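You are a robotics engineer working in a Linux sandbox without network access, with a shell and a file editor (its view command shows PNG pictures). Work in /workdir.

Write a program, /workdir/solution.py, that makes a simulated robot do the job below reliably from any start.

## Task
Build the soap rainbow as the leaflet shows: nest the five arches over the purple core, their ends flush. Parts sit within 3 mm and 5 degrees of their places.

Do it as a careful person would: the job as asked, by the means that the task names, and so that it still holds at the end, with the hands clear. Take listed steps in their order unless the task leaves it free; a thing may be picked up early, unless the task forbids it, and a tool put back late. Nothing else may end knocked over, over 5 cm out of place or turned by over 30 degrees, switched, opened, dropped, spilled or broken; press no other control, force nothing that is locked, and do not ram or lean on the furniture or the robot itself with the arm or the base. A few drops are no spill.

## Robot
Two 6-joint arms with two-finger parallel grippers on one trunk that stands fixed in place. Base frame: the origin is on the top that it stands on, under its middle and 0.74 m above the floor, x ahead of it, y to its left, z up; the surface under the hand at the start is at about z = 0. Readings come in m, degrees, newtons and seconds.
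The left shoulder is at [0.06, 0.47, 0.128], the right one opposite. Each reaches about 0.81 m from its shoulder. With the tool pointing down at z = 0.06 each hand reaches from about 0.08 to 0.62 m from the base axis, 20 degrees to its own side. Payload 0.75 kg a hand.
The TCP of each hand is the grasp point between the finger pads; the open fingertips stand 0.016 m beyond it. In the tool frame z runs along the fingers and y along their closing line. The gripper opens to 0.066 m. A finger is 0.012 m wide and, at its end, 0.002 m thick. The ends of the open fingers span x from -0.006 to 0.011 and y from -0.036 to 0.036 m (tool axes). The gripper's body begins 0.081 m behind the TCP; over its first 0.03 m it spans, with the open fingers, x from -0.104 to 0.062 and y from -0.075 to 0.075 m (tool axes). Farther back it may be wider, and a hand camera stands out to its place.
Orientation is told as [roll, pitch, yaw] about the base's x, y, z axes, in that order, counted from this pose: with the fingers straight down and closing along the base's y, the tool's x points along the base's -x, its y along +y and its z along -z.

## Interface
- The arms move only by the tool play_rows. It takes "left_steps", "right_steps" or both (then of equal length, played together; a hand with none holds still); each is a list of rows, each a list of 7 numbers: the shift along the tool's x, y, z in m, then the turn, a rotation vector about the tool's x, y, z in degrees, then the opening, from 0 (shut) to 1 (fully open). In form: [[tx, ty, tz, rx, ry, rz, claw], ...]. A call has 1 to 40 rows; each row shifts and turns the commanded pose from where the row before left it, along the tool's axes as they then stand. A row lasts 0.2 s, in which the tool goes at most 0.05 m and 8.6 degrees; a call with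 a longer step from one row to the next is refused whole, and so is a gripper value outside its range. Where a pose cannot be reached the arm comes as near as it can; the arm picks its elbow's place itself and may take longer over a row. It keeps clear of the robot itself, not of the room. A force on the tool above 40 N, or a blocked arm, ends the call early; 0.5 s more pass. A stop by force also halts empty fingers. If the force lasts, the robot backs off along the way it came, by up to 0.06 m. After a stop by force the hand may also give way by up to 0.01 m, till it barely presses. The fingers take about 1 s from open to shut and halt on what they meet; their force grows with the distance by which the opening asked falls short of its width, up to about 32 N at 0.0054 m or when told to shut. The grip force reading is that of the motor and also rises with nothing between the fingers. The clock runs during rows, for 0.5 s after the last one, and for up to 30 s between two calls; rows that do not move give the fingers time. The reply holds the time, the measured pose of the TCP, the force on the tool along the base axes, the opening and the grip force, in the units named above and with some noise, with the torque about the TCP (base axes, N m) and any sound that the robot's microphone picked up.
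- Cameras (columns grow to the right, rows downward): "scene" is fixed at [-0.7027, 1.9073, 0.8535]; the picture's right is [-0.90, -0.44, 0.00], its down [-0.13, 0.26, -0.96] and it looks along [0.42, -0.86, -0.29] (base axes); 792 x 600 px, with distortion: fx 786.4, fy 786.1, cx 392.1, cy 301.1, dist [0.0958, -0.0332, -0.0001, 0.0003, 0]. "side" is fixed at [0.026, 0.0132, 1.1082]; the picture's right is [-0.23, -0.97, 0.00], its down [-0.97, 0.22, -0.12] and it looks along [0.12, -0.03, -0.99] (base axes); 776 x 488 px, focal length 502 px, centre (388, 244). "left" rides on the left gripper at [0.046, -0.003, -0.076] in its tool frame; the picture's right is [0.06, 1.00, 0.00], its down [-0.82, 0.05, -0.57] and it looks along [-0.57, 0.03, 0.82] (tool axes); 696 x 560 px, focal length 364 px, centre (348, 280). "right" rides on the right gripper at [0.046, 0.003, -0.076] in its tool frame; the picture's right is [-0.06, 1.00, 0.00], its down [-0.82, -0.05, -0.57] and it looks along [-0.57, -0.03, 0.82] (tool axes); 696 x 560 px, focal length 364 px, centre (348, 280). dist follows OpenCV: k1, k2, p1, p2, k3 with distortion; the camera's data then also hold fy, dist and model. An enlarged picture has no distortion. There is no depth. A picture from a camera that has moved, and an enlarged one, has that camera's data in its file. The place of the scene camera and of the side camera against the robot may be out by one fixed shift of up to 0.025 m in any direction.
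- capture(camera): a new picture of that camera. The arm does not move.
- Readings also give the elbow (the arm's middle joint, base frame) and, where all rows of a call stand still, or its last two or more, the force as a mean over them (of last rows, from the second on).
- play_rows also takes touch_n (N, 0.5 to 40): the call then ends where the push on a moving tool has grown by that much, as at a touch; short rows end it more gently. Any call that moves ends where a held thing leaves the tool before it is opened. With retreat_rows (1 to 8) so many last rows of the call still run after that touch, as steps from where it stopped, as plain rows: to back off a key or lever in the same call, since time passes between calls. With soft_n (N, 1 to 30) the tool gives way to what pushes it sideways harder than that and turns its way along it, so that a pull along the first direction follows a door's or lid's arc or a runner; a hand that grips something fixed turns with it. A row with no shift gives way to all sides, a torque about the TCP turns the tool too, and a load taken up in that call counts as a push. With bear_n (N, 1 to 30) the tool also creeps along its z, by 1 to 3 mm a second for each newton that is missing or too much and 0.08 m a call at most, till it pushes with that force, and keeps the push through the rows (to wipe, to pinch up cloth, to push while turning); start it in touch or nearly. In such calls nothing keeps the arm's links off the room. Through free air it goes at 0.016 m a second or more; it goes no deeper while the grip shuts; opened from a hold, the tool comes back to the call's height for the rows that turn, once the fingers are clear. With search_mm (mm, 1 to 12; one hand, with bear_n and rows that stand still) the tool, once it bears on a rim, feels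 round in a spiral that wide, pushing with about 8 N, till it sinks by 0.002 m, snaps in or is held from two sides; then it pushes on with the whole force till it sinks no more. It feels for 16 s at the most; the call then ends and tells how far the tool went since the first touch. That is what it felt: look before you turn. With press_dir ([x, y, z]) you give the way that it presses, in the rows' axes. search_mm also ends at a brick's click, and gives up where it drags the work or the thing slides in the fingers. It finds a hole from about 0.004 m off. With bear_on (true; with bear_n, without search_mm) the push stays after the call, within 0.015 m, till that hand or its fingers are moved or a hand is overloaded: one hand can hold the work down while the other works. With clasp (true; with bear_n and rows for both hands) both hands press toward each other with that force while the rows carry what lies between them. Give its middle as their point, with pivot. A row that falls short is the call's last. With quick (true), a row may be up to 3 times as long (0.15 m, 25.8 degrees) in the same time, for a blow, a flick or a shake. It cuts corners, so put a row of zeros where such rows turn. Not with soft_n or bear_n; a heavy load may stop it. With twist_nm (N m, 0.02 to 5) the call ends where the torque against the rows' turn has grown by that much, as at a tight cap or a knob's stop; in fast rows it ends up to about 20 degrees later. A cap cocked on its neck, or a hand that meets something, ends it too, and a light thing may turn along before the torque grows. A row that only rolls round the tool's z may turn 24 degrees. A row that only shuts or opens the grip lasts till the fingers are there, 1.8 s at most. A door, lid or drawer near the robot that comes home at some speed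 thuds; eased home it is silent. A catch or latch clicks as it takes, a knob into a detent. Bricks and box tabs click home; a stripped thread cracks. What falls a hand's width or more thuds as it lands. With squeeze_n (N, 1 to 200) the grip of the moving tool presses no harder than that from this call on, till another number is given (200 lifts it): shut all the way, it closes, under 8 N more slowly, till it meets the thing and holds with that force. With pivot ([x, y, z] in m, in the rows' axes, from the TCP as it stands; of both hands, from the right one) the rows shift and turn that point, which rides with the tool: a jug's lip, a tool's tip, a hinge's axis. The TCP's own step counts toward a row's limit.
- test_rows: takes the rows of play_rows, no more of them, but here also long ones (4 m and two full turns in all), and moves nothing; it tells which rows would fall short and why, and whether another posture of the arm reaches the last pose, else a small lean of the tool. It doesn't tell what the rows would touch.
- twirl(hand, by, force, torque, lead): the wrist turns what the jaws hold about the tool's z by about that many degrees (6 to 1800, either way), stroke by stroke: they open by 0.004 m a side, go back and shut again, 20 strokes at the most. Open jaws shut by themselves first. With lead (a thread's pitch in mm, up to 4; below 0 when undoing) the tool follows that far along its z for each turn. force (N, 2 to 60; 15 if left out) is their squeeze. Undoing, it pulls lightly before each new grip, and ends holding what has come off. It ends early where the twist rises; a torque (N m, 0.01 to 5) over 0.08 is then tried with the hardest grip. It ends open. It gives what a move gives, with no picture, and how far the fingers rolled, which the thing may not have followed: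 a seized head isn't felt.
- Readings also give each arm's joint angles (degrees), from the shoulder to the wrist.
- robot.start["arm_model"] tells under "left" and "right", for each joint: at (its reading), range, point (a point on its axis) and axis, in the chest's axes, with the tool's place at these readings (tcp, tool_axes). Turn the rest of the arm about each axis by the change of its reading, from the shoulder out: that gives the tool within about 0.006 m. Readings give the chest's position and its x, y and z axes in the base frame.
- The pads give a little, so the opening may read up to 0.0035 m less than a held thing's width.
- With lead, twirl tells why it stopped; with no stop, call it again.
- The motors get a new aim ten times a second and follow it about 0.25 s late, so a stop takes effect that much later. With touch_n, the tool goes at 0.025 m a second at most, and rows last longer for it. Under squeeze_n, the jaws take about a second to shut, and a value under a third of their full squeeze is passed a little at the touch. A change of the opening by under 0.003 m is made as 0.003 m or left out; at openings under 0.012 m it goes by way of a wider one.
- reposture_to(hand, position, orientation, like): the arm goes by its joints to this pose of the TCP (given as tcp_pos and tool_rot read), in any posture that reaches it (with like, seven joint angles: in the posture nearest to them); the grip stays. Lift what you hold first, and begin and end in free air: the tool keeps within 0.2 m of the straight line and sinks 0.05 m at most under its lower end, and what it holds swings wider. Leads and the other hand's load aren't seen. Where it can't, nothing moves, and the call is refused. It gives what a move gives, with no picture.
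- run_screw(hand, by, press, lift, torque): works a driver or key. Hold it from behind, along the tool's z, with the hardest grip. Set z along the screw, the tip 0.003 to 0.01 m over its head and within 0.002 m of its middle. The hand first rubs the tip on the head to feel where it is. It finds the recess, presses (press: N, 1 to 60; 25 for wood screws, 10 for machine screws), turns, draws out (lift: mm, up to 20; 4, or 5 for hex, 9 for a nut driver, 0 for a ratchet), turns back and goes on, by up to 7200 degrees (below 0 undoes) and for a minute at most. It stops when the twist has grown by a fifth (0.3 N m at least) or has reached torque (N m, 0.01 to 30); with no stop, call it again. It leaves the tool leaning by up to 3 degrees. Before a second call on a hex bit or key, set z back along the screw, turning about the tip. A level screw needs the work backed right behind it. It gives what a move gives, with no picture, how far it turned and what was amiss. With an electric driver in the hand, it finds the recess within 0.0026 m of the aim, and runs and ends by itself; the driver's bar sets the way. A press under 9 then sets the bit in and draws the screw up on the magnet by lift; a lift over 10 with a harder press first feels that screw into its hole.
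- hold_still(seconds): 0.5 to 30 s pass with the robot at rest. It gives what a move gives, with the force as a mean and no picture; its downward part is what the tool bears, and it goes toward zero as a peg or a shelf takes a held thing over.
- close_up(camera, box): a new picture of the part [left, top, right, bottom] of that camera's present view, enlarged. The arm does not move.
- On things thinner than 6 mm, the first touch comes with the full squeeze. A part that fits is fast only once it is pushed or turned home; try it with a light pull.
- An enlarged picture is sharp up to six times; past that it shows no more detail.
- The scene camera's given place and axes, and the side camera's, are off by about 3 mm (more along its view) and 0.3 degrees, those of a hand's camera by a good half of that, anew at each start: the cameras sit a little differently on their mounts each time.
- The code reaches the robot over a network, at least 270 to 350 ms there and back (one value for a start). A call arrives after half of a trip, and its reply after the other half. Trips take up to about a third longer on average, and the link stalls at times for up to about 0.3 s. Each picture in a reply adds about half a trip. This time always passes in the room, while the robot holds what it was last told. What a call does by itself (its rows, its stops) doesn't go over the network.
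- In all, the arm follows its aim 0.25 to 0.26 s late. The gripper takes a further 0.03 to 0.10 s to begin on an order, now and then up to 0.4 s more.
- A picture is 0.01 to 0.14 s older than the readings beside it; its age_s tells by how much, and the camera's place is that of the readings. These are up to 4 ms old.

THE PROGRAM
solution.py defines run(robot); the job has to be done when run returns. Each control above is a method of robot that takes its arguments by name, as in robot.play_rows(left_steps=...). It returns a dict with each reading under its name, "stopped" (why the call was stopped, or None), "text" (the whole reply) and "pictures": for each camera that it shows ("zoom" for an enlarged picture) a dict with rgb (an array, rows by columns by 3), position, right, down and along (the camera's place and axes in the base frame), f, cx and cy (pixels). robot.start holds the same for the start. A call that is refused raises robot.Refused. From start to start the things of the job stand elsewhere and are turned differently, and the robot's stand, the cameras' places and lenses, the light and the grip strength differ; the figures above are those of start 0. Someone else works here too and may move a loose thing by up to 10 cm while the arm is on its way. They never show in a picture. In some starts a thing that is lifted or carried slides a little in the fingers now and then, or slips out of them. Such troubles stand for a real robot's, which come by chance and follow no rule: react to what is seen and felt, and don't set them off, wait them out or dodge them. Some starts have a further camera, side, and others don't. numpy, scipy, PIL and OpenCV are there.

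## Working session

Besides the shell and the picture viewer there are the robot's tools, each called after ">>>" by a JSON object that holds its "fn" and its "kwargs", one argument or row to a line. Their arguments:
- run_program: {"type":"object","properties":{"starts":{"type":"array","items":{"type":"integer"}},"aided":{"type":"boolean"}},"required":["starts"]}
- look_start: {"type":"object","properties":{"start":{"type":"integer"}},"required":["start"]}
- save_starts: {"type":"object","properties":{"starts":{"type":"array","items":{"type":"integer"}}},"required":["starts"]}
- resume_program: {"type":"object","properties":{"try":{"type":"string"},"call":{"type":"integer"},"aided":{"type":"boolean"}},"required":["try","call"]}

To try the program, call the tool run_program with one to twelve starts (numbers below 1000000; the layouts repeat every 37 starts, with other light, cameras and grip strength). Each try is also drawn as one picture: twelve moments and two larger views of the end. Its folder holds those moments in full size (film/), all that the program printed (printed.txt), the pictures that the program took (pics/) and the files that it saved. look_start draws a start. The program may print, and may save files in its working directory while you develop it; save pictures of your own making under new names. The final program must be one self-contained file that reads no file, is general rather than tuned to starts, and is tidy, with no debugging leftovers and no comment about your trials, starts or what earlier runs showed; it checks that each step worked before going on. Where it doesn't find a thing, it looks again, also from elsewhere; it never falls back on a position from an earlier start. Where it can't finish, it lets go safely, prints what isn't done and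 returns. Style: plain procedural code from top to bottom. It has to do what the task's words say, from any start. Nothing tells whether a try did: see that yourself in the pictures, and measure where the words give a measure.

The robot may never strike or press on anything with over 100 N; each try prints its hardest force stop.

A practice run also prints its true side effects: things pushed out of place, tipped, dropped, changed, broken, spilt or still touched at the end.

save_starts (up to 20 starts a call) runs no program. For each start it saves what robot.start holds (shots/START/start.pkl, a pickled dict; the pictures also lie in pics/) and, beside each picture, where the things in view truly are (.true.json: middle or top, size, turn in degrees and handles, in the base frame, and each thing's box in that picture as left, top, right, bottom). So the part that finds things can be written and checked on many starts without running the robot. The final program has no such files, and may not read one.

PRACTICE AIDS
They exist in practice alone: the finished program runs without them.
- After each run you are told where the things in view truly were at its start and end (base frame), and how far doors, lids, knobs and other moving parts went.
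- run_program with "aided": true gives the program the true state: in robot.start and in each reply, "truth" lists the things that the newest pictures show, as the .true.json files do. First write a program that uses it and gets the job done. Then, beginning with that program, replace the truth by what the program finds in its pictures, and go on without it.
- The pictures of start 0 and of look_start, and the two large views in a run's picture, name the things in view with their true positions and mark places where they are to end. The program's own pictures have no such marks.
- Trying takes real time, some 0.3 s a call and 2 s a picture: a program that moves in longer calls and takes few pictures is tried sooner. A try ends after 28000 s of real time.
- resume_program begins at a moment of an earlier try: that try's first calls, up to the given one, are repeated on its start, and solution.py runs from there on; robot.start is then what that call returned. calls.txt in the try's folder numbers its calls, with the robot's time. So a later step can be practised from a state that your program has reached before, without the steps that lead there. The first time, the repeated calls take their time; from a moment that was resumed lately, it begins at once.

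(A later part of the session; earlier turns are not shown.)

View /workdir/v/side1.png

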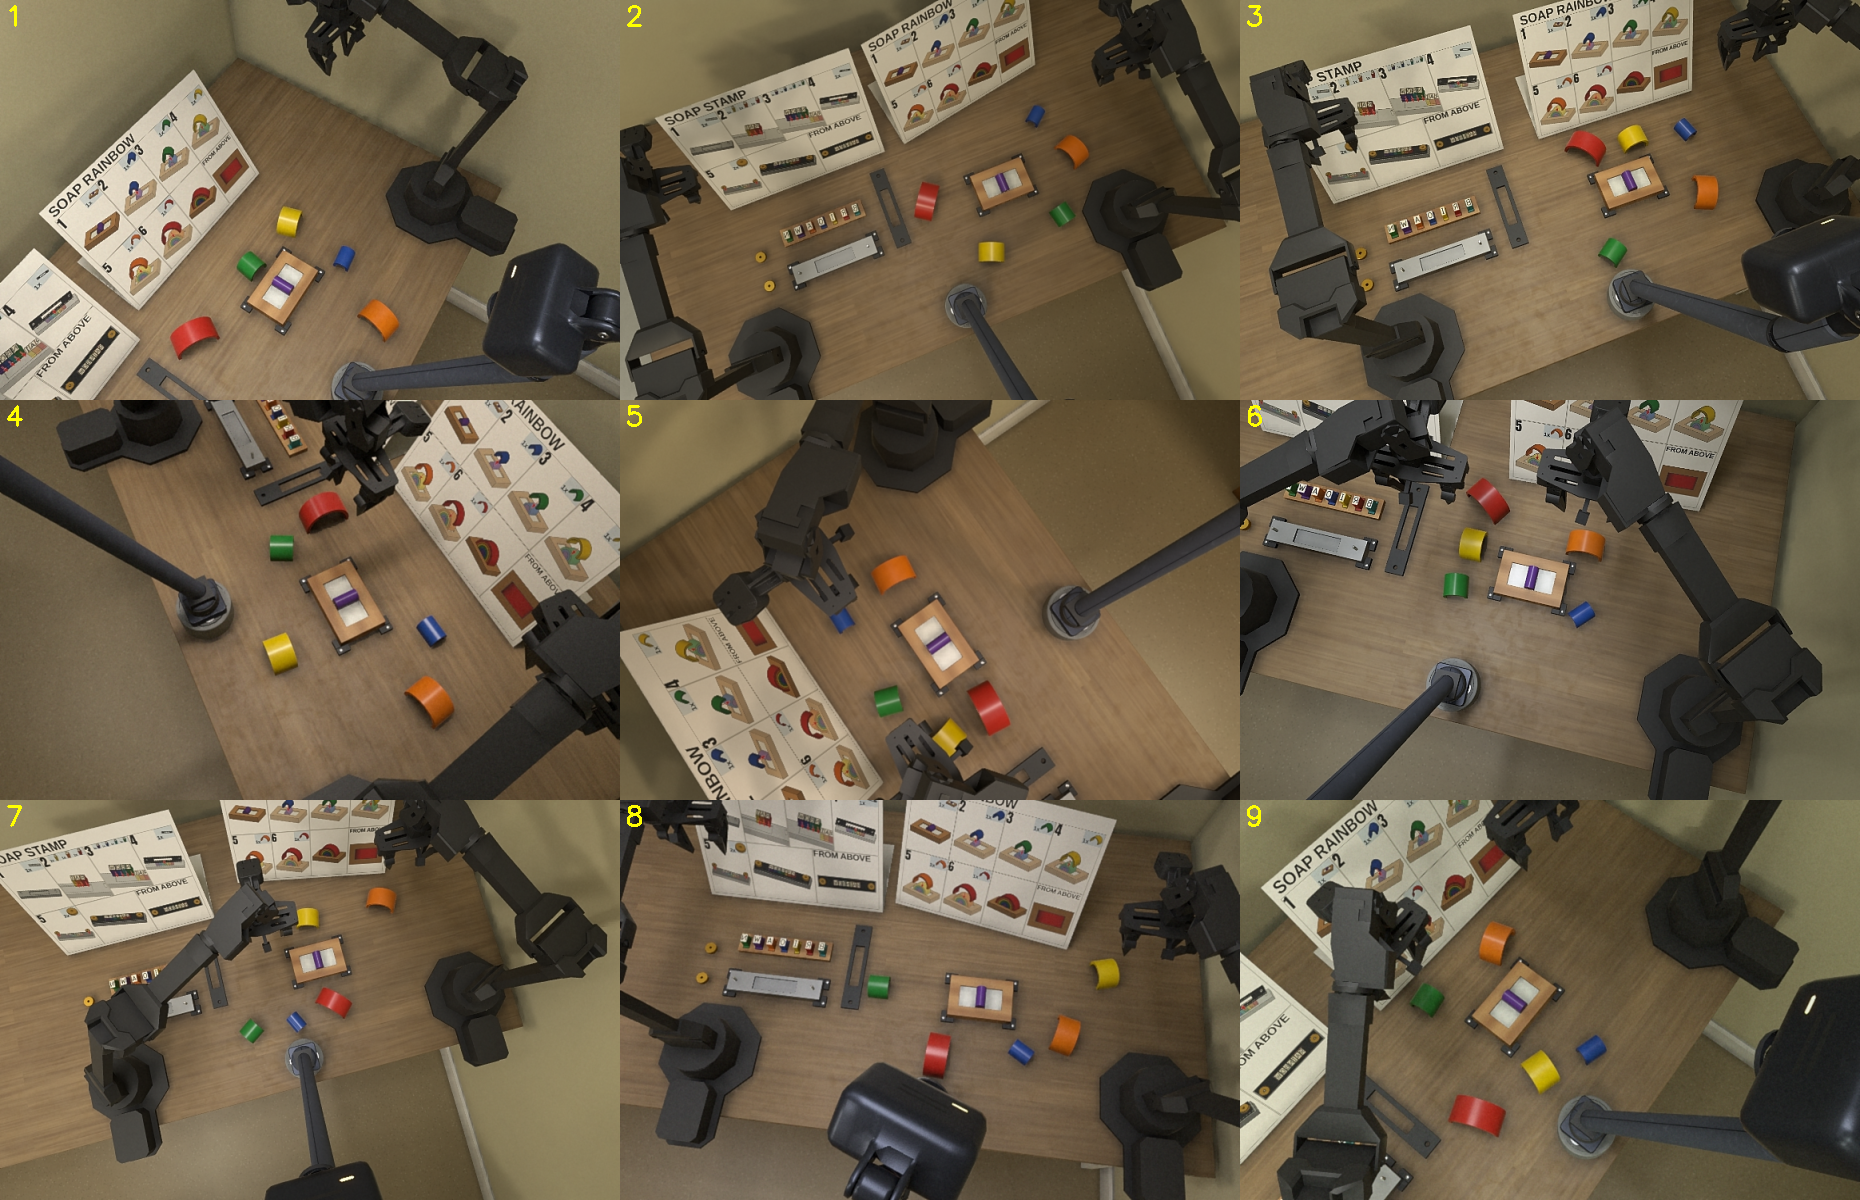

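View /workdir/v/scene1.png

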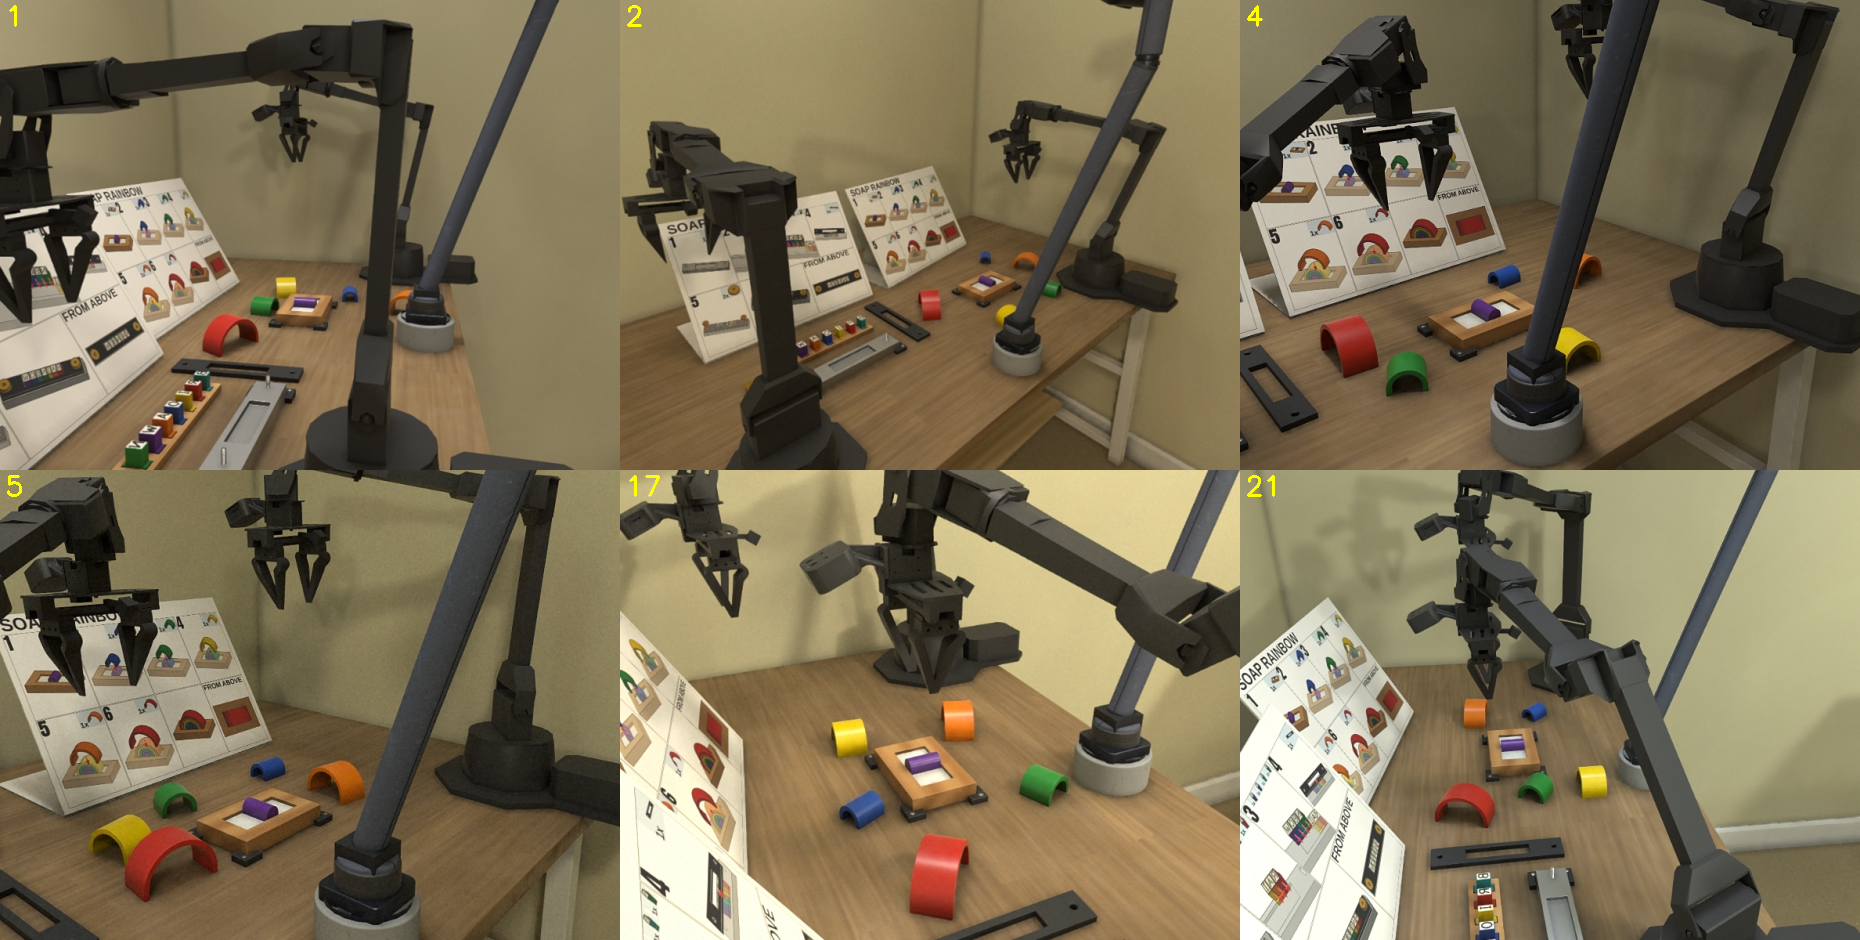

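View /workdir/v/right1.png

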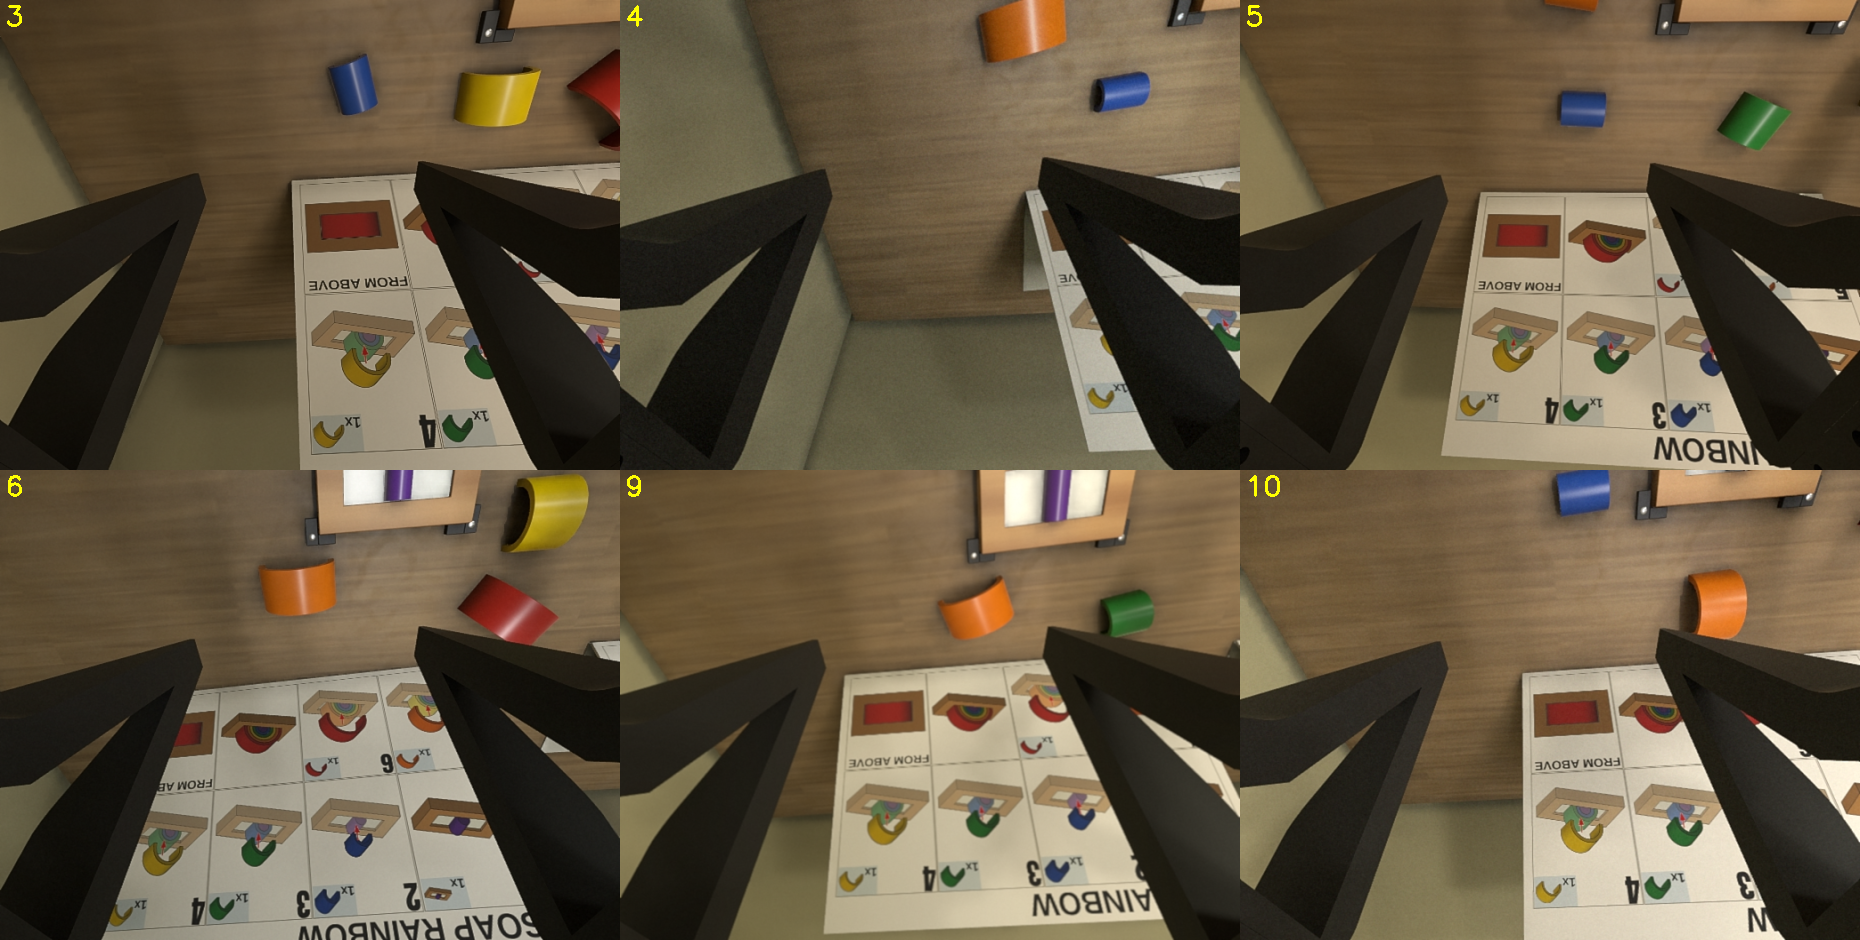

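```bash
cd /workdir; python3 - <<'E'
import json
for i in (5,17):
  for c in ('scene','side'):
    for t in json.load(open(f'shots/{i}/pics/000_{c}.true.json'))['things']:
        if 'rainbow' in t['name'] or 'arch' in t['name']: print(i,c,t['name'],t.get('box'))
E
cat > solution.py <<'E'
import numpy as np
def run(robot):
    T={t['name']:t for t in robot.start['truth']} if isinstance(robot.start['truth'],list) else robot.start['truth']
    print(robot.start['truth'])
    print(robot.start.keys())
    r=robot.close_up(camera='scene',box=[0,150,380,440])
    print(r.keys()); print(r['text'])
    r=robot.close_up(camera='scene',box=[230,380,440,500])
    r=robot.close_up(camera='scene',box=[100,370,300,560])
    r=robot.close_up(camera='side',box=[320,230,480,370])
    r=robot.test_rows(right_steps=[[0,0.1,0,0,0,0,1],[0,0.5,0,0,0,0,1]])
    print(r)
    r=robot.play_rows(right_steps=[[0.01,0.0,0,0,0,0,1]]*3)
    print(r['text']); print(r['pictures'].keys())
    r=robot.capture(camera='right')
    print(r['text']); print(r['pictures'].keys())
E
```

```text
5 scene blue soap arch [320, 366, 364, 398]
5 scene green soap arch [195, 398, 252, 446]
5 scene yellow soap arch [113, 440, 193, 506]
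5 scene orange soap arch [393, 371, 465, 429]
5 scene red soap arch [159, 455, 278, 552]
5 scene rainbow mould [251, 406, 409, 492]
5 scene rainbow leaflet [-10, 160, 348, 446]
5 side blue soap arch [261, 253, 295, 286]
5 side green soap arch [318, 348, 355, 388]
5 side yellow soap arch [391, 387, 434, 435]
5 side orange soap arch [314, 190, 371, 238]
5 side red soap arch [434, 342, 489, 410]
5 side rainbow mould [348, 243, 450, 352]
5 side rainbow leaflet [0, 253, 330, 488]
17 scene blue soap arch [280, 409, 338, 459]
17 scene green soap arch [510, 376, 573, 430]
17 scene yellow soap arch [269, 318, 317, 368]
17 scene orange soap arch [410, 294, 452, 347]
17 scene red soap arch [370, 464, 447, 576]
17 scene rainbow mould [325, 339, 456, 435]
17 scene rainbow leaflet [-11, 170, 164, 520]
17 side blue soap arch [358, 168, 380, 195]
17 side green soap arch [305, 276, 335, 308]
17 side yellow soap arch [435, 195, 472, 229]
17 side orange soap arch [407, 275, 454, 317]
17 side red soap arch [267, 162, 314, 211]
17 side rainbow mould [342, 203, 421, 261]
17 side rainbow leaflet [311, 0, 550, 155]
```

>>> {"fn": "run_program", "kwargs": {
  "starts": [5],
  "aided": true
}}

```text
start 5: the program ran to its end; ended at 4 s after 7 calls; force stops 0; side effects: none; picture: runs/003_start5/film.png
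truly, at the start (base frame, m): blue soap arch middle [0.367, -0.247, 0.013], turned -2.0 degrees; green soap arch middle [0.378, -0.067, 0.017], turned -110.0 degrees; yellow soap arch middle [0.328, 0.052, 0.02], turned 10.0 degrees; orange soap arch middle [0.236, -0.258, 0.024], turned 172.0 degrees; red soap arch middle [0.231, 0.051, 0.027], turned -98.0 degrees; clamp frame middle [0.29, 0.188, 0.004], turned 0.0 degrees; rainbow mould middle [0.24, -0.1, 0.02], turned -90.0 degrees; teal letter block middle [0.315, 0.27, 0.021], turned -90.0 degrees; rainbow leaflet middle [0.569, -0.161, 0.133], turned -89.0 degrees; letter rack middle [0.315, 0.36, 0.006], turned -90.0 degrees; stamp leaflet middle [0.529, 0.36, 0.133], turned -90.0 degrees; soap stamp body middle [0.217, 0.36, 0.02], turned -90.0 degrees
truly, at the end (base frame, m): blue soap arch middle [0.367, -0.247, 0.013], turned -2.0 degrees; green soap arch middle [0.378, -0.067, 0.017], turned -110.0 degrees; yellow soap arch middle [0.328, 0.052, 0.02], turned 10.0 degrees; orange soap arch middle [0.236, -0.258, 0.024], turned 172.0 degrees; red soap arch middle [0.231, 0.051, 0.027], turned -98.0 degrees; clamp frame middle [0.29, 0.188, 0.004], turned 0.0 degrees; rainbow mould middle [0.24, -0.1, 0.02], turned -90.0 degrees; teal letter block middle [0.315, 0.27, 0.021], turned -90.0 degrees; rainbow leaflet middle [0.569, -0.161, 0.133], turned -89.0 degrees; letter rack middle [0.315, 0.36, 0.006], turned -90.0 degrees; stamp leaflet middle [0.529, 0.36, 0.133], turned -90.0 degrees; soap stamp body middle [0.217, 0.36, 0.02], turned -90.0 degrees
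e': [0.367, -0.247, 0.013], 'size': [0.036, 0.045, 0.026], 'yaw': -2.0, 'tilt': 0, 'foot_top_z': [0.0, 0.026]}, {'name': 'green soap arch', 'centre': [0.378, -0.067, 0.017], 'size': [0.05, 0.045, 0.033], 'yaw': -110.0, 'tilt': 0, 'foot_top_z': [0.0, 0.033]}, {'name': 'yellow soap arch', 'centre': [0.328, 0.052, 0.02], 'size': [0.064, 0.045, 0.04], 'yaw': 10.0, 'tilt': 0, 'foot_top_z': [0.0, 0.04]}, {'name': 'orange soap arch', 'centre': [0.236, -0.258, 0.024], 'size': [0.078, 0.045, 0.047], 'yaw': 172.0, 'tilt': 0, 'foot_top_z': [0.0, 0.047]}, {'name': 'red soap arch', 'centre': [0.231, 0.051, 0.027], 'size': [0.092, 0.045, 0.054], 'yaw': -98.0, 'tilt': 0, 'foot_top_z': [0.0, 0.054]}, {'name': 'clamp frame', 'centre': [0.29, 0.188, 0.004], 'size': [0.204, 0.04, 0.008], 'yaw': 0.0, 'tilt': 0, 'foot_top_z': [0.0, 0.008]}, {'name': 'rainbow mould', 'centre': [0.24, -0.1, 0.02], 'size': [0.14, 0.092, 0.039], 'yaw': -90.0, 'tilt': 0, 'foot_top_z': [0.0, 0.039]}, {'name': 'teal letter block', 'centre': [0.315, 0.27, 0.021], 'size': [0.013, 0.028, 0.029], 'yaw': -90.0, 'tilt': 0, 'foot_top_z': [0.006, 0.035]}, {'name': 'rainbow leaflet', 'centre': [0.569, -0.161, 0.133], 'size': [0.42, 0.193, 0.265], 'yaw': -89.0, 'tilt': 0, 'foot_top_z': [0.0, 0.265]}, {'name': 'letter rack', 'centre': [0.315, 0.36, 0.006], 'size': [0.216, 0.044, 0.012], 'yaw': -90.0, 'tilt': 0, 'foot_top_z': [0.0, 0.012]}, {'name': 'stamp leaflet', 'centre': [0.529, 0.36, 0.133], 'size': [0.42, 0.193, 0.265], 'yaw': -90.0, 'tilt': 0, 'foot_top_z': [0.0, 0.265]}, {'name': 'soap stamp body', 'centre': [0.217, 0.36, 0.02], 'size': [0.21, 0.044, 0.04], 'yaw': -90.0, 'tilt': 0, 'foot_top_z': [0.0, 0.04]}], 'pictures': {}}
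clock: 3.8
left_tcp_pos: [0.3503, 0.0405, 0.2154]
left_tool_rot: [1.2, 0.7, -0.4]
left_wrist_force: [-9.1, 13.0, -7.5]
left_torque: [-0.15, -0.02, -0.02]
left_opening: 0.0659
left_finger_force: 0.1
left_joint angles: [56.0, 40.1, 0.0, 31.3, -0.1, 110.0, 55.5]
left_elbow: [0.193, 0.2719, 0.3189]
right_tcp_pos: [0.2962, -0.2671, 0.2933]
right_tool_rot: [-0.9, 1.1, 0.1]
right_wrist_force: [8.4, 5.8, 6.9]
right_torque: [-0.14, 0.07, 0.11]
right_opening: 0.0659
right_finger_force: 0.0
right_joint angles: [40.6, -7.0, 0.0, 85.5, 0.1, 103.0, 40.5]
right_elbow: [0.0772, -0.4549, 0.433]
right joints allow a turn about the tool's z of: [130.0, -210.0]
chest position: [0.0001, 0.0, 0.128]
chest axes: [[1.0, 0.0, 0.0], [0.0, 1.0, 0.0], [0.0, 0.0, 1.0]]
dict_keys([])
taken
dict_keys(['right'])
```

```bash
cd /workdir; ls -R runs; cat runs/003_start5/calls.txt; cut -c1-900 runs/003_start5/printed.txt
```

```text
runs:
003_start5

runs/003_start5:
calls.txt
film
film.png
pics
printed.txt
solution.py

runs/003_start5/film:
00_0s.png
01_0s.png
02_0s.png
03_0s.png
04_0s.png
05_0s.png
06_4s.png
07_4s.png
08_4s.png
09_4s.png
10_4s.png
11_4s.png

runs/003_start5/pics:
000_left.json
000_left.png
000_right.json
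000_right.png
000_scene.json
000_scene.png
000_side.json
000_side.png
001_zoom.json
001_zoom.png
002_zoom.json
002_zoom.png
003_zoom.json
003_zoom.png
004_zoom.json
004_zoom.png
007_right.json
007_right.png
1 0.2 s close_up
2 0.7 s close_up
3 1.2 s close_up
4 1.7 s close_up
5 2.2 s test_rows
6 3.8 s play_rows
7 4.1 s capture
[{'name': 'blue soap arch', 'centre': [0.367, -0.247, 0.013], 'size': [0.036, 0.045, 0.026], 'yaw': -2.0, 'tilt': 0, 'foot_top_z': [0.0, 0.026]}, {'name': 'green soap arch', 'centre': [0.378, -0.067, 0.017], 'size': [0.05, 0.045, 0.033], 'yaw': -110.0, 'tilt': 0, 'foot_top_z': [0.0, 0.033]}, {'name': 'yellow soap arch', 'centre': [0.328, 0.052, 0.02], 'size': [0.064, 0.045, 0.04], 'yaw': 10.0, 'tilt': 0, 'foot_top_z': [0.0, 0.04]}, {'name': 'orange soap arch', 'centre': [0.236, -0.258, 0.024], 'size': [0.078, 0.045, 0.047], 'yaw': 172.0, 'tilt': 0, 'foot_top_z': [0.0, 0.047]}, {'name': 'red soap arch', 'centre': [0.231, 0.051, 0.027], 'size': [0.092, 0.045, 0.054], 'yaw': -98.0, 'tilt': 0, 'foot_top_z': [0.0, 0.054]}, {'name': 'clamp frame', 'centre': [0.29, 0.188, 0.004], 'size': [0.204, 0.04, 0.008], 'yaw': 0.0, 'tilt': 0, 'foot_top_z': [0.0, 0.008]}, {'name': 'rainbow mould', 'centre'
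dict_keys(['stopped', 'text', 'clock', 'left_tcp_pos', 'left_tool_rot', 'left_wrist_force', 'left_torque', 'left_opening', 'left_finger_force', 'left_joint angles', 'left_elbow', 'right_tcp_pos', 'right_tool_rot', 'right_wrist_force', 'right_torque', 'right_opening', 'right_finger_force', 'right_joint angles', 'right_elbow', 'chest position', 'chest axes', 'truth', 'pictures', 'arm_model'])
dict_keys(['stopped', 'text', '2.08 times; it has an f, cx and cy of its own', 'truth', 'pictures'])
2.08 times; it has an f, cx and cy of its own
{'stopped': None, 'text': 'right hand would fall short: row 2 (row 2: the arm would meet the other arm; short by 0.41 m and 0.0 degrees; no clear posture reaches the last pose from here)', 'right hand would fall short': 'row 2 (row 2: the arm would meet the other arm; short by 0.41 m and 0.0 degrees; no clear posture reaches the last pose from here)', 'truth': [{'name': 'blue soap arch', 'centre': [0.367, -0.247, 0.013], 'size': [0.036, 0.045, 0.026], 'yaw': -2.0, 'tilt': 0, 'foot_top_z': [0.0, 0.026]}, {'name': 'green soap arch', 'centre': [0.378, -0.067, 0.017], 'size': [0.05, 0.045, 0.033], 'yaw': -110.0, 'tilt': 0, 'foot_top_z': [0.0, 0.033]}, {'name': 'yellow soap arch', 'centre': [0.328, 0.052, 0.02], 'size': [0.064, 0.045, 0.04], 'yaw': 10.0, 'tilt': 0, 'foot_top_z': [0.0, 0.04]}, {'name': 'orange soap arch', 'centre': [0.236, -0.258, 0.024], 'size': [0.078, 0.045, 0.047], 'yaw': 
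clock: 3.8
left_tcp_pos: [0.3503, 0.0405, 0.2154]
left_tool_rot: [1.2, 0.7, -0.4]
left_wrist_force: [-9.1, 13.0, -7.5]
left_torque: [-0.15, -0.02, -0.02]
left_opening: 0.0659
left_finger_force: 0.1
left_joint angles: [56.0, 40.1, 0.0, 31.3, -0.1, 110.0, 55.5]
left_elbow: [0.193, 0.2719, 0.3189]
right_tcp_pos: [0.2962, -0.2671, 0.2933]
right_tool_rot: [-0.9, 1.1, 0.1]
right_wrist_force: [8.4, 5.8, 6.9]
right_torque: [-0.14, 0.07, 0.11]
right_opening: 0.0659
right_finger_force: 0.0
right_joint angles: [40.6, -7.0, 0.0, 85.5, 0.1, 103.0, 40.5]
right_elbow: [0.0772, -0.4549, 0.433]
right joints allow a turn about the tool's z of: [130.0, -210.0]
chest position: [0.0001, 0.0, 0.128]
chest axes: [[1.0, 0.0, 0.0], [0.0, 1.0, 0.0], [0.0, 0.0, 1.0]]
dict_keys([])
taken
dict_keys(['right'])
```

View /workdir/runs/003_start5/pics/001_zoom.png

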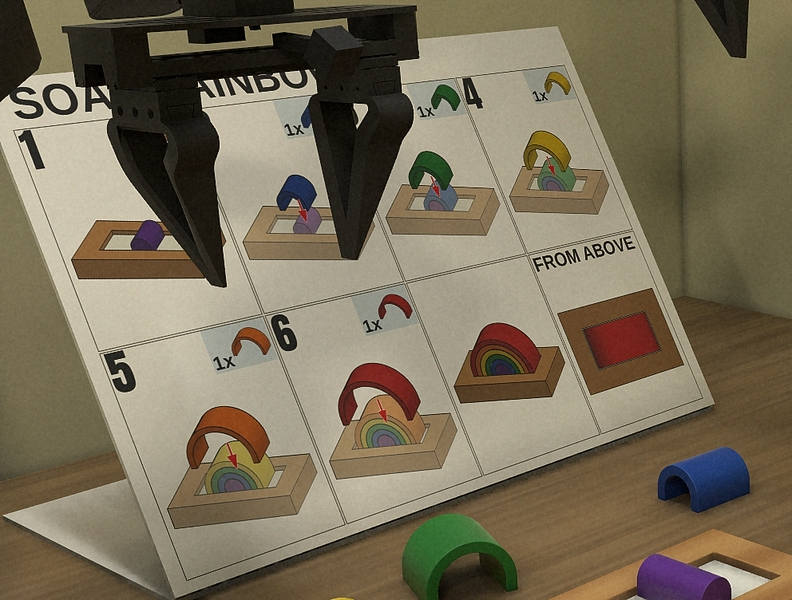

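View /workdir/runs/003_start5/pics/002_zoom.png

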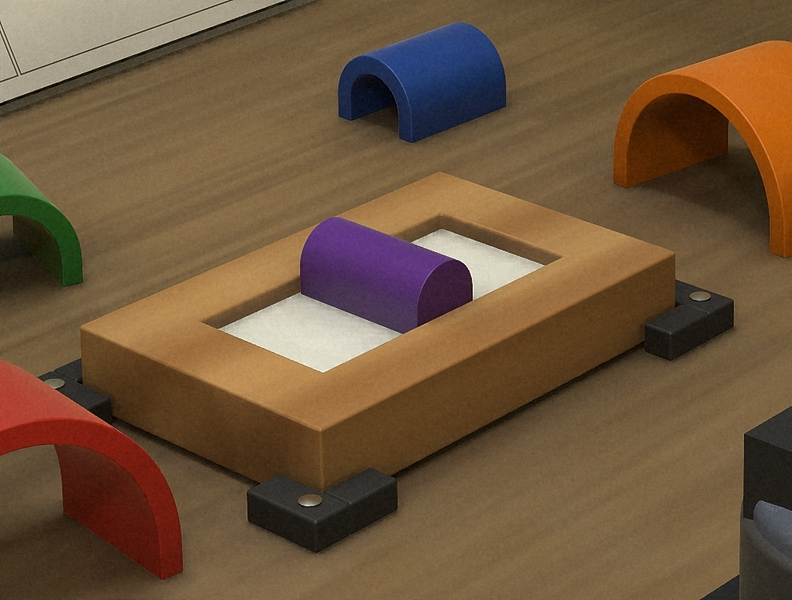

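View /workdir/runs/003_start5/pics/003_zoom.png

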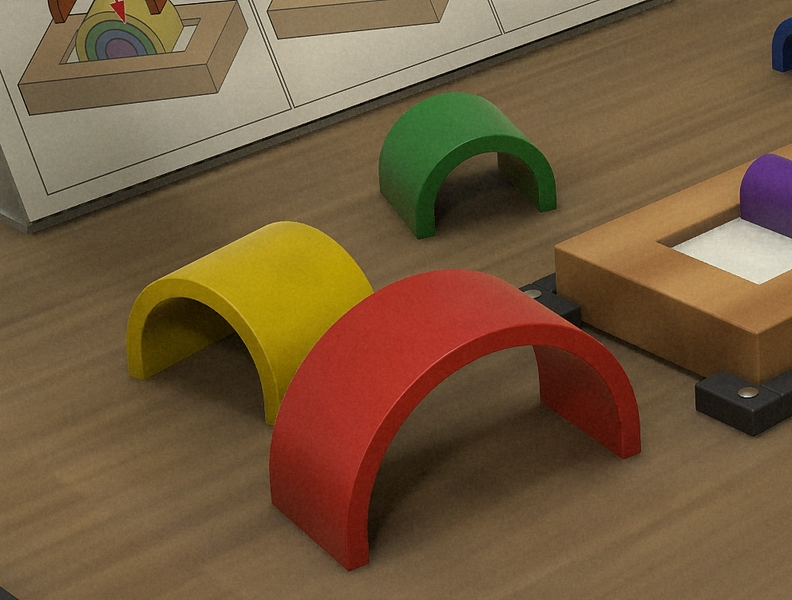

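View /workdir/runs/003_start5/pics/004_zoom.png

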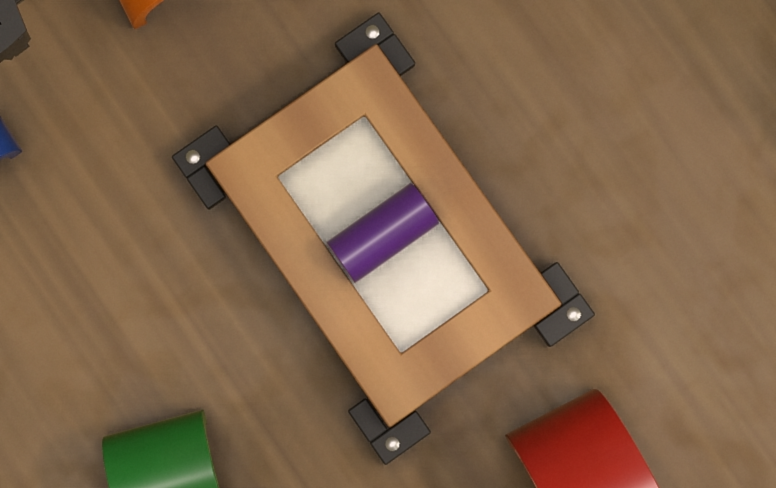

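View /workdir/runs/003_start5/film.png

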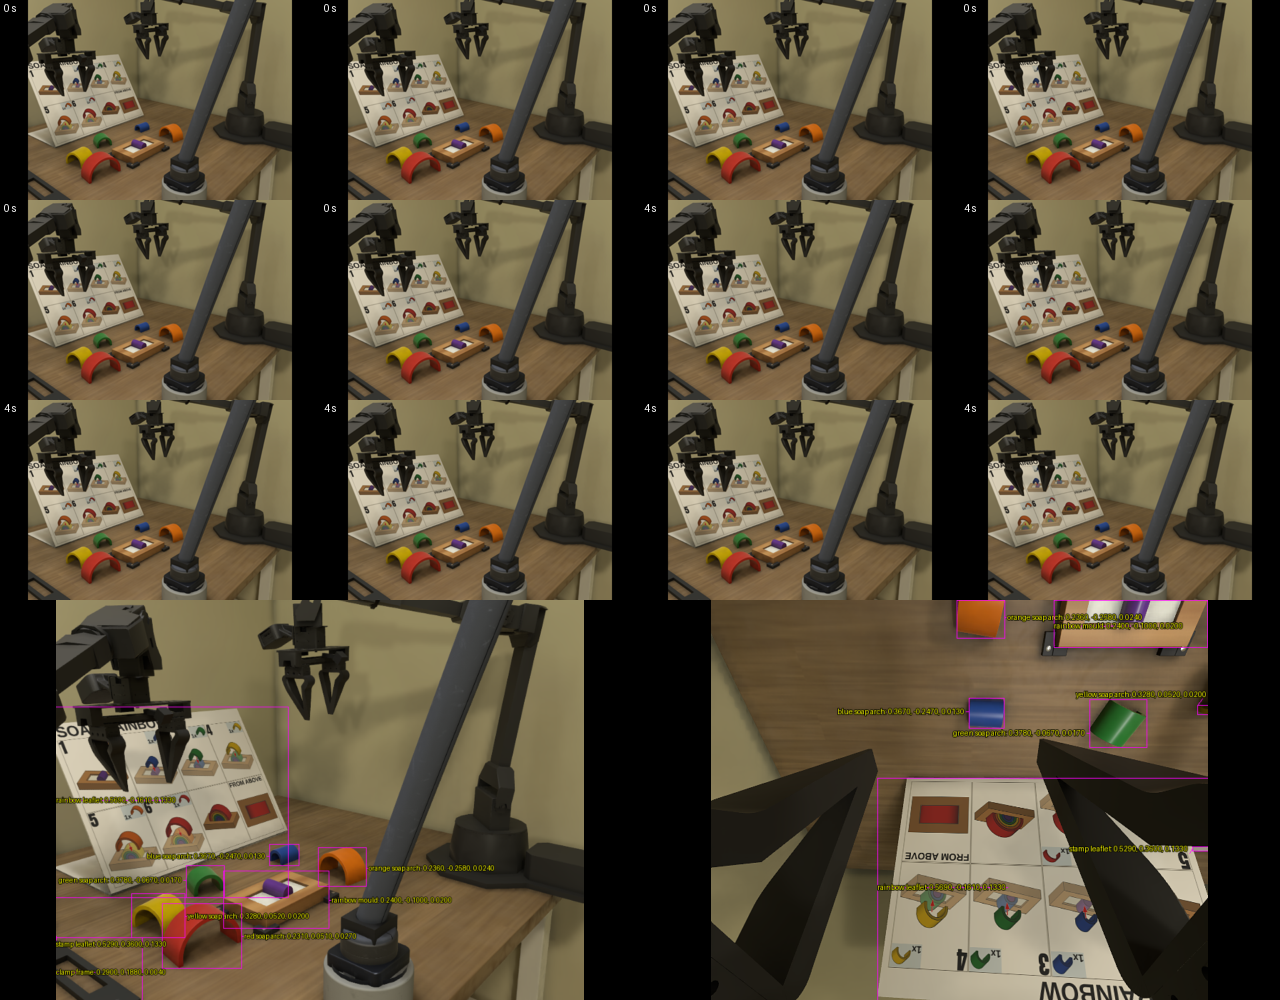

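```bash
cd /workdir; mkdir -p dev; cat > dev/base.py <<'E'
import numpy as np, pickle, os
from scipy.spatial.transform import Rotation as Rot
R0=np.diag([-1.,1.,-1.])
def rpy(r): return Rot.from_euler('xyz',r,degrees=True).as_matrix()@R0
def torpy(R): return Rot.from_matrix(R@R0).as_euler('xyz',degrees=True)
LOG=[]
class H:
    def __init__(s,robot):
        s.r=robot; s.last=robot.start
        s.cmd={h:(np.array(robot.start[h+'_tcp_pos']),rpy(robot.start[h+'_tool_rot'])) for h in('left','right')}
        s.op={'left':1.,'right':1.}; s.n=0
    def log(s,kind,r,**k):
        s.n+=1
        d={a:b for a,b in r.items() if a not in('pictures','text')}
        d['cams']={c:{a:b for a,b in p.items() if a!='rgb'} for c,p in r.get('pictures',{}).items()}
        d.update(kind=kind,n=s.n,cmd={h:(p.copy(),R.copy()) for h,(p,R) in s.cmd.items()},**k); LOG.append(d)
    def rows(s,h,p,R,step=0.03,ang=7,op=None):
        p0,Rs=s.cmd[h]; rv=Rot.from_matrix(Rs.T@R).as_rotvec()
        n=int(max(1,np.ceil(np.linalg.norm(p-p0)/step),np.ceil(np.degrees(np.linalg.norm(rv))/ang)))
        out=[]
        for i in range(n):
            Ri=Rs@Rot.from_rotvec(rv*i/n).as_matrix()
            out.append([*map(float,Ri.T@(p-p0)/n),*map(float,np.degrees(rv)/n),s.op[h] if op is None else op])
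        return out
    def go(s,h,p,R,step=0.03,ang=7,wait=1,op=None,tag='',**k):
        p=np.array(p,float)
        if op is not None: s.op[h]=op
        rows=s.rows(h,p,R,step,ang)+[[0,0,0,0,0,0,s.op[h]]]*wait
        while rows:
            r=s.r.play_rows(**{h+'_steps':rows[:40]},**k); rows=rows[40:]
            s.cmd[h]=(p,R); s.last=r; s.log('go',r,hand=h,tag=tag)
            if r['stopped']: print('STOP',r['text']); break
        e=np.array(r[h+'_tcp_pos'])-p; er=np.degrees(Rot.from_matrix(rpy(r[h+'_tool_rot'])@R.T).as_rotvec())
        print(s.n,tag,h,np.round(p,4),'err',np.round(e*1e3,1),np.round(er,1),'F',r[h+'_wrist_force'],'op',r[h+'_opening'],r[h+'_finger_force'])
        return r
    def pic(s,c,tag=''):
        r=s.r.capture(camera=c); s.log('pic',r,tag=tag); return r['pictures'][c]
    def zoom(s,c,box,tag=''):
        r=s.r.close_up(camera=c,box=box); s.log('zoom',r,tag=tag); return r['pictures']['zoom']
    def save(s):
        st={a:b for a,b in s.r.start.items() if a!='pictures'}
        pickle.dump((st,LOG),open('log.pkl','wb'))
E
cat > dev/e1.py <<'E'
def run(robot):
    print(os.getcwd(),os.listdir('.'))
    h=H(robot)
    T={t['name']:t for t in robot.start['truth']}
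    h.go('left',[0.3,0.42,0.25],rpy([0,0,0]))
    c=np.array([0.24,-0.1,0])
    R=rpy([0,0,90])
    h.go('right',c+[0,0,0.2],R); h.pic('right')
    for i in range(3): h.go('right',c+[0,0,0.2],R,tag='still')
    h.go('right',c+[0,0,0.14],R); h.pic('right')
    h.go('right',c+[0,0,0.10],R); h.pic('right')
    for ax in range(3):
        p=c+[0,0,0.10]
        for d in [1]*6+[-1]*12+[1]*6:
            p=p+np.eye(3)[ax]*0.001*d
            h.go('right',p,R,tag='small',wait=0)
    h.go('right',c+[0,0,0.075],R); h.pic('right')
    h.zoom('right',[200,0,500,240])
    h.go('right',c+[0,0,0.14],R); h.pic('right')
    h.go('right',c+[0,0,0.14],rpy([0,0,45])); h.pic('right')
    h.go('right',c+[0,0,0.14],rpy([0,0,0])); h.pic('right')
    h.zoom('right',[200,0,500,240])
    h.go('right',c+[0,0,0.14],rpy([0,0,-45])); h.pic('right')
    h.go('right',c+[0,0,0.14],rpy([0,0,-90])); h.pic('right')
    h.go('right',c+[0,0,0.14],rpy([0,0,0]),op=0.68); h.pic('right')
    h.go('right',c+[0,0,0.14],rpy([0,0,90]),op=0); h.pic('right')
    h.save()
E
cat dev/base.py dev/e1.py > solution.py
python3 - <<'E'
import pickle
for i in range(37):
    s=pickle.load(open(f'/workdir/shots/{i}/start.pkl','rb'))
    print(i,[(c,p['rgb'].shape[:2],p['f'],p['cx'],p['cy'],'dist' in p) for c,p in s['pictures'].items() if c in('left','right')]) if i<8 or any('dist' in s['pictures'][c] for c in ('left','right')) else None
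E
```

```text
0 [('right', (560, 696), 363.5, 348.0, 280.0, False), ('left', (560, 696), 363.5, 348.0, 280.0, False)]
1 [('right', (560, 696), 363.5, 348.0, 280.0, False), ('left', (560, 696), 363.5, 348.0, 280.0, False)]
2 [('right', (560, 696), 363.5, 348.0, 280.0, False), ('left', (560, 696), 363.5, 348.0, 280.0, False)]
3 [('right', (560, 696), 363.5, 348.0, 280.0, False), ('left', (560, 696), 363.5, 348.0, 280.0, False)]
4 [('right', (560, 696), 363.5, 348.0, 280.0, False), ('left', (560, 696), 363.5, 348.0, 280.0, False)]
5 [('right', (560, 696), 363.5, 348.0, 280.0, False), ('left', (560, 696), 363.5, 348.0, 280.0, False)]
6 [('right', (560, 696), 363.5, 348.0, 280.0, False), ('left', (560, 696), 363.5, 348.0, 280.0, False)]
7 [('right', (560, 696), 363.5, 348.0, 280.0, False), ('left', (560, 696), 363.5, 348.0, 280.0, False)]
```

>>> {"fn": "run_program", "kwargs": {
  "starts": [5],
  "aided": true
}}

```text
start 5: the program ran to its end; ended at 118 s after 100 calls; force stops 0; side effects: none; picture: runs/004_start5/film.png
truly, at the start (base frame, m): blue soap arch middle [0.367, -0.247, 0.013], turned -2.0 degrees; green soap arch middle [0.378, -0.067, 0.017], turned -110.0 degrees; yellow soap arch middle [0.328, 0.052, 0.02], turned 10.0 degrees; orange soap arch middle [0.236, -0.258, 0.024], turned 172.0 degrees; red soap arch middle [0.231, 0.051, 0.027], turned -98.0 degrees; clamp frame middle [0.29, 0.188, 0.004], turned 0.0 degrees; rainbow mould middle [0.24, -0.1, 0.02], turned -90.0 degrees; teal letter block middle [0.315, 0.27, 0.021], turned -90.0 degrees; rainbow leaflet middle [0.569, -0.161, 0.133], turned -89.0 degrees; letter rack middle [0.315, 0.36, 0.006], turned -90.0 degrees; stamp leaflet middle [0.529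, 0.36, 0.133], turned -90.0 degrees; soap stamp body middle [0.217, 0.36, 0.02], turned -90.0 degrees
truly, at the end (base frame, m): blue soap arch middle [0.367, -0.247, 0.013], turned -2.0 degrees; green soap arch middle [0.378, -0.067, 0.017], turned -110.0 degrees; yellow soap arch middle [0.328, 0.052, 0.02], turned 10.0 degrees; orange soap arch middle [0.236, -0.258, 0.024], turned 172.0 degrees; red soap arch middle [0.231, 0.051, 0.027], turned -98.0 degrees; rainbow mould middle [0.24, -0.1, 0.02], turned -90.0 degrees; letter rack middle [0.315, 0.36, 0.006], turned -90.0 degrees; soap stamp body middle [0.217, 0.36, 0.02], turned -90.0 degrees; teal letter block middle [0.315, 0.27, 0.021], turned -90.0 degrees; stamp leaflet middle [0.529, 0.36, 0.133], turned -90.0 degrees; clamp frame middle [0.29, 0.188, 0.004], turned 0.0 degrees; rainbow leaflet middle [0.569, -0.161, 0.133], turned -89.0 degrees
.24  -0.1    0.103] err [ 1.6 -0.7 -1.3] [-0.7 -0.2 -0.2] F [1.7, 1.2, 0.6] op 0.0659 0.0
68 small right [ 0.24  -0.1    0.102] err [ 1.9 -0.2 -0.3] [-0.6 -0.3 -0.2] F [1.5, 0.4, 0.9] op 0.0659 0.0
69 small right [ 0.24  -0.1    0.101] err [ 1.8 -0.2  0.6] [-0.6 -0.3 -0.2] F [-0.1, 0.7, 2.1] op 0.0659 0.0
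70 small right [ 0.24 -0.1   0.1 ] err [1.9 0.4 1.4] [-0.5 -0.3 -0.2] F [1.2, -0.3, 1.4] op 0.0659 0.0
71 small right [ 0.24  -0.1    0.099] err [2.5 1.4 2.3] [-0.1 -0.5 -0.1] F [1.6, 4.4, 3.9] op 0.0659 0.1
72 small right [ 0.24  -0.1    0.098] err [2.6 1.8 3. ] [-0.  -0.5 -0.1] F [2.0, 4.1, 3.4] op 0.0659 0.1
73 small right [ 0.24  -0.1    0.097] err [2.7 2.  3.6] [ 0.1 -0.6 -0.1] F [1.8, 3.3, 4.1] op 0.0659 0.1
74 small right [ 0.24  -0.1    0.096] err [2.5 1.7 3.4] [ 0.1 -0.6 -0.1] F [0.7, 2.3, 4.5] op 0.0659 0.0
75 small right [ 0.24  -0.1    0.095] err [2.5 1.7 4.2] [ 0.1 -0.6 -0.1] F [1.3, 3.6, 4.3] op 0.0659 0.0
76 small right [ 0.24  -0.1    0.094] err [2.5 1.7 4.1] [ 0.2 -0.6 -0.1] F [1.1, 2.4, 4.6] op 0.0659 0.0
77 small right [ 0.24  -0.1    0.095] err [2.4 1.5 2.9] [ 0.1 -0.6 -0.1] F [-1.1, -2.0, 1.4] op 0.0659 0.0
78 small right [ 0.24  -0.1    0.096] err [2.3 0.9 2. ] [-0.  -0.5 -0.1] F [0.4, -0.2, 3.4] op 0.0659 0.0
79 small right [ 0.24  -0.1    0.097] err [2.1 0.5 0.9] [-0.1 -0.5 -0.1] F [1.1, 2.2, 1.0] op 0.0659 0.1
80 small right [ 0.24  -0.1    0.098] err [ 1.8  0.1 -0.5] [-0.3 -0.4 -0.1] F [-0.4, -1.6, -0.1] op 0.0659 0.0
81 small right [ 0.24  -0.1    0.099] err [ 1.5 -0.4 -1.5] [-0.4 -0.3 -0.1] F [-1.6, -3.5, -1.4] op 0.0659 0.1
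82 small right [ 0.24 -0.1   0.1 ] err [ 1.  -1.3 -2.1] [-0.7 -0.2 -0.1] F [0.2, -1.6, -1.4] op 0.0659 0.1
83  right [ 0.24  -0.1    0.075] err [2.7 2.  4.2] [ 0.2 -0.6 -0.1] F [0.0, 1.3, 3.6] op 0.0659 0.0
86  right [ 0.24 -0.1   0.14] err [  0.9  -2.  -11. ] [-1.7  0.3 -0.2] F [-1.0, -1.1, -5.9] op 0.0659 0.0
88  right [ 0.24 -0.1   0.14] err [ 0.5 -2.  -8. ] [-1.6  0.3  0.5] F [-0.8, -2.2, -5.5] op 0.0659 0.1
90  right [ 0.24 -0.1   0.14] err [ 0.8 -0.8 -6.7] [-1.1  0.2  0.3] F [2.6, 3.8, -2.4] op 0.0659 0.1
93  right [ 0.24 -0.1   0.14] err [ 1.3 -1.3 -6.3] [-1.3  0.  -0. ] F [2.4, 4.0, -2.8] op 0.0659 0.0
95  right [ 0.24 -0.1   0.14] err [ 1.4 -0.5 -5.7] [-0.9 -0.1  0.4] F [3.0, 4.7, -1.7] op 0.0659 0.1
97  right [ 0.24 -0.1   0.14] err [ 0.7 -1.3 -5. ] [-1.1  0.1 -0.5] F [-1.8, -0.7, -2.1] op 0.045 0.0
99  right [ 0.24 -0.1   0.14] err [ 1.5 -0.7 -4.4] [-0.9 -0.1 -0.6] F [0.1, 0.7, -1.9] op 0.0 25.2
```

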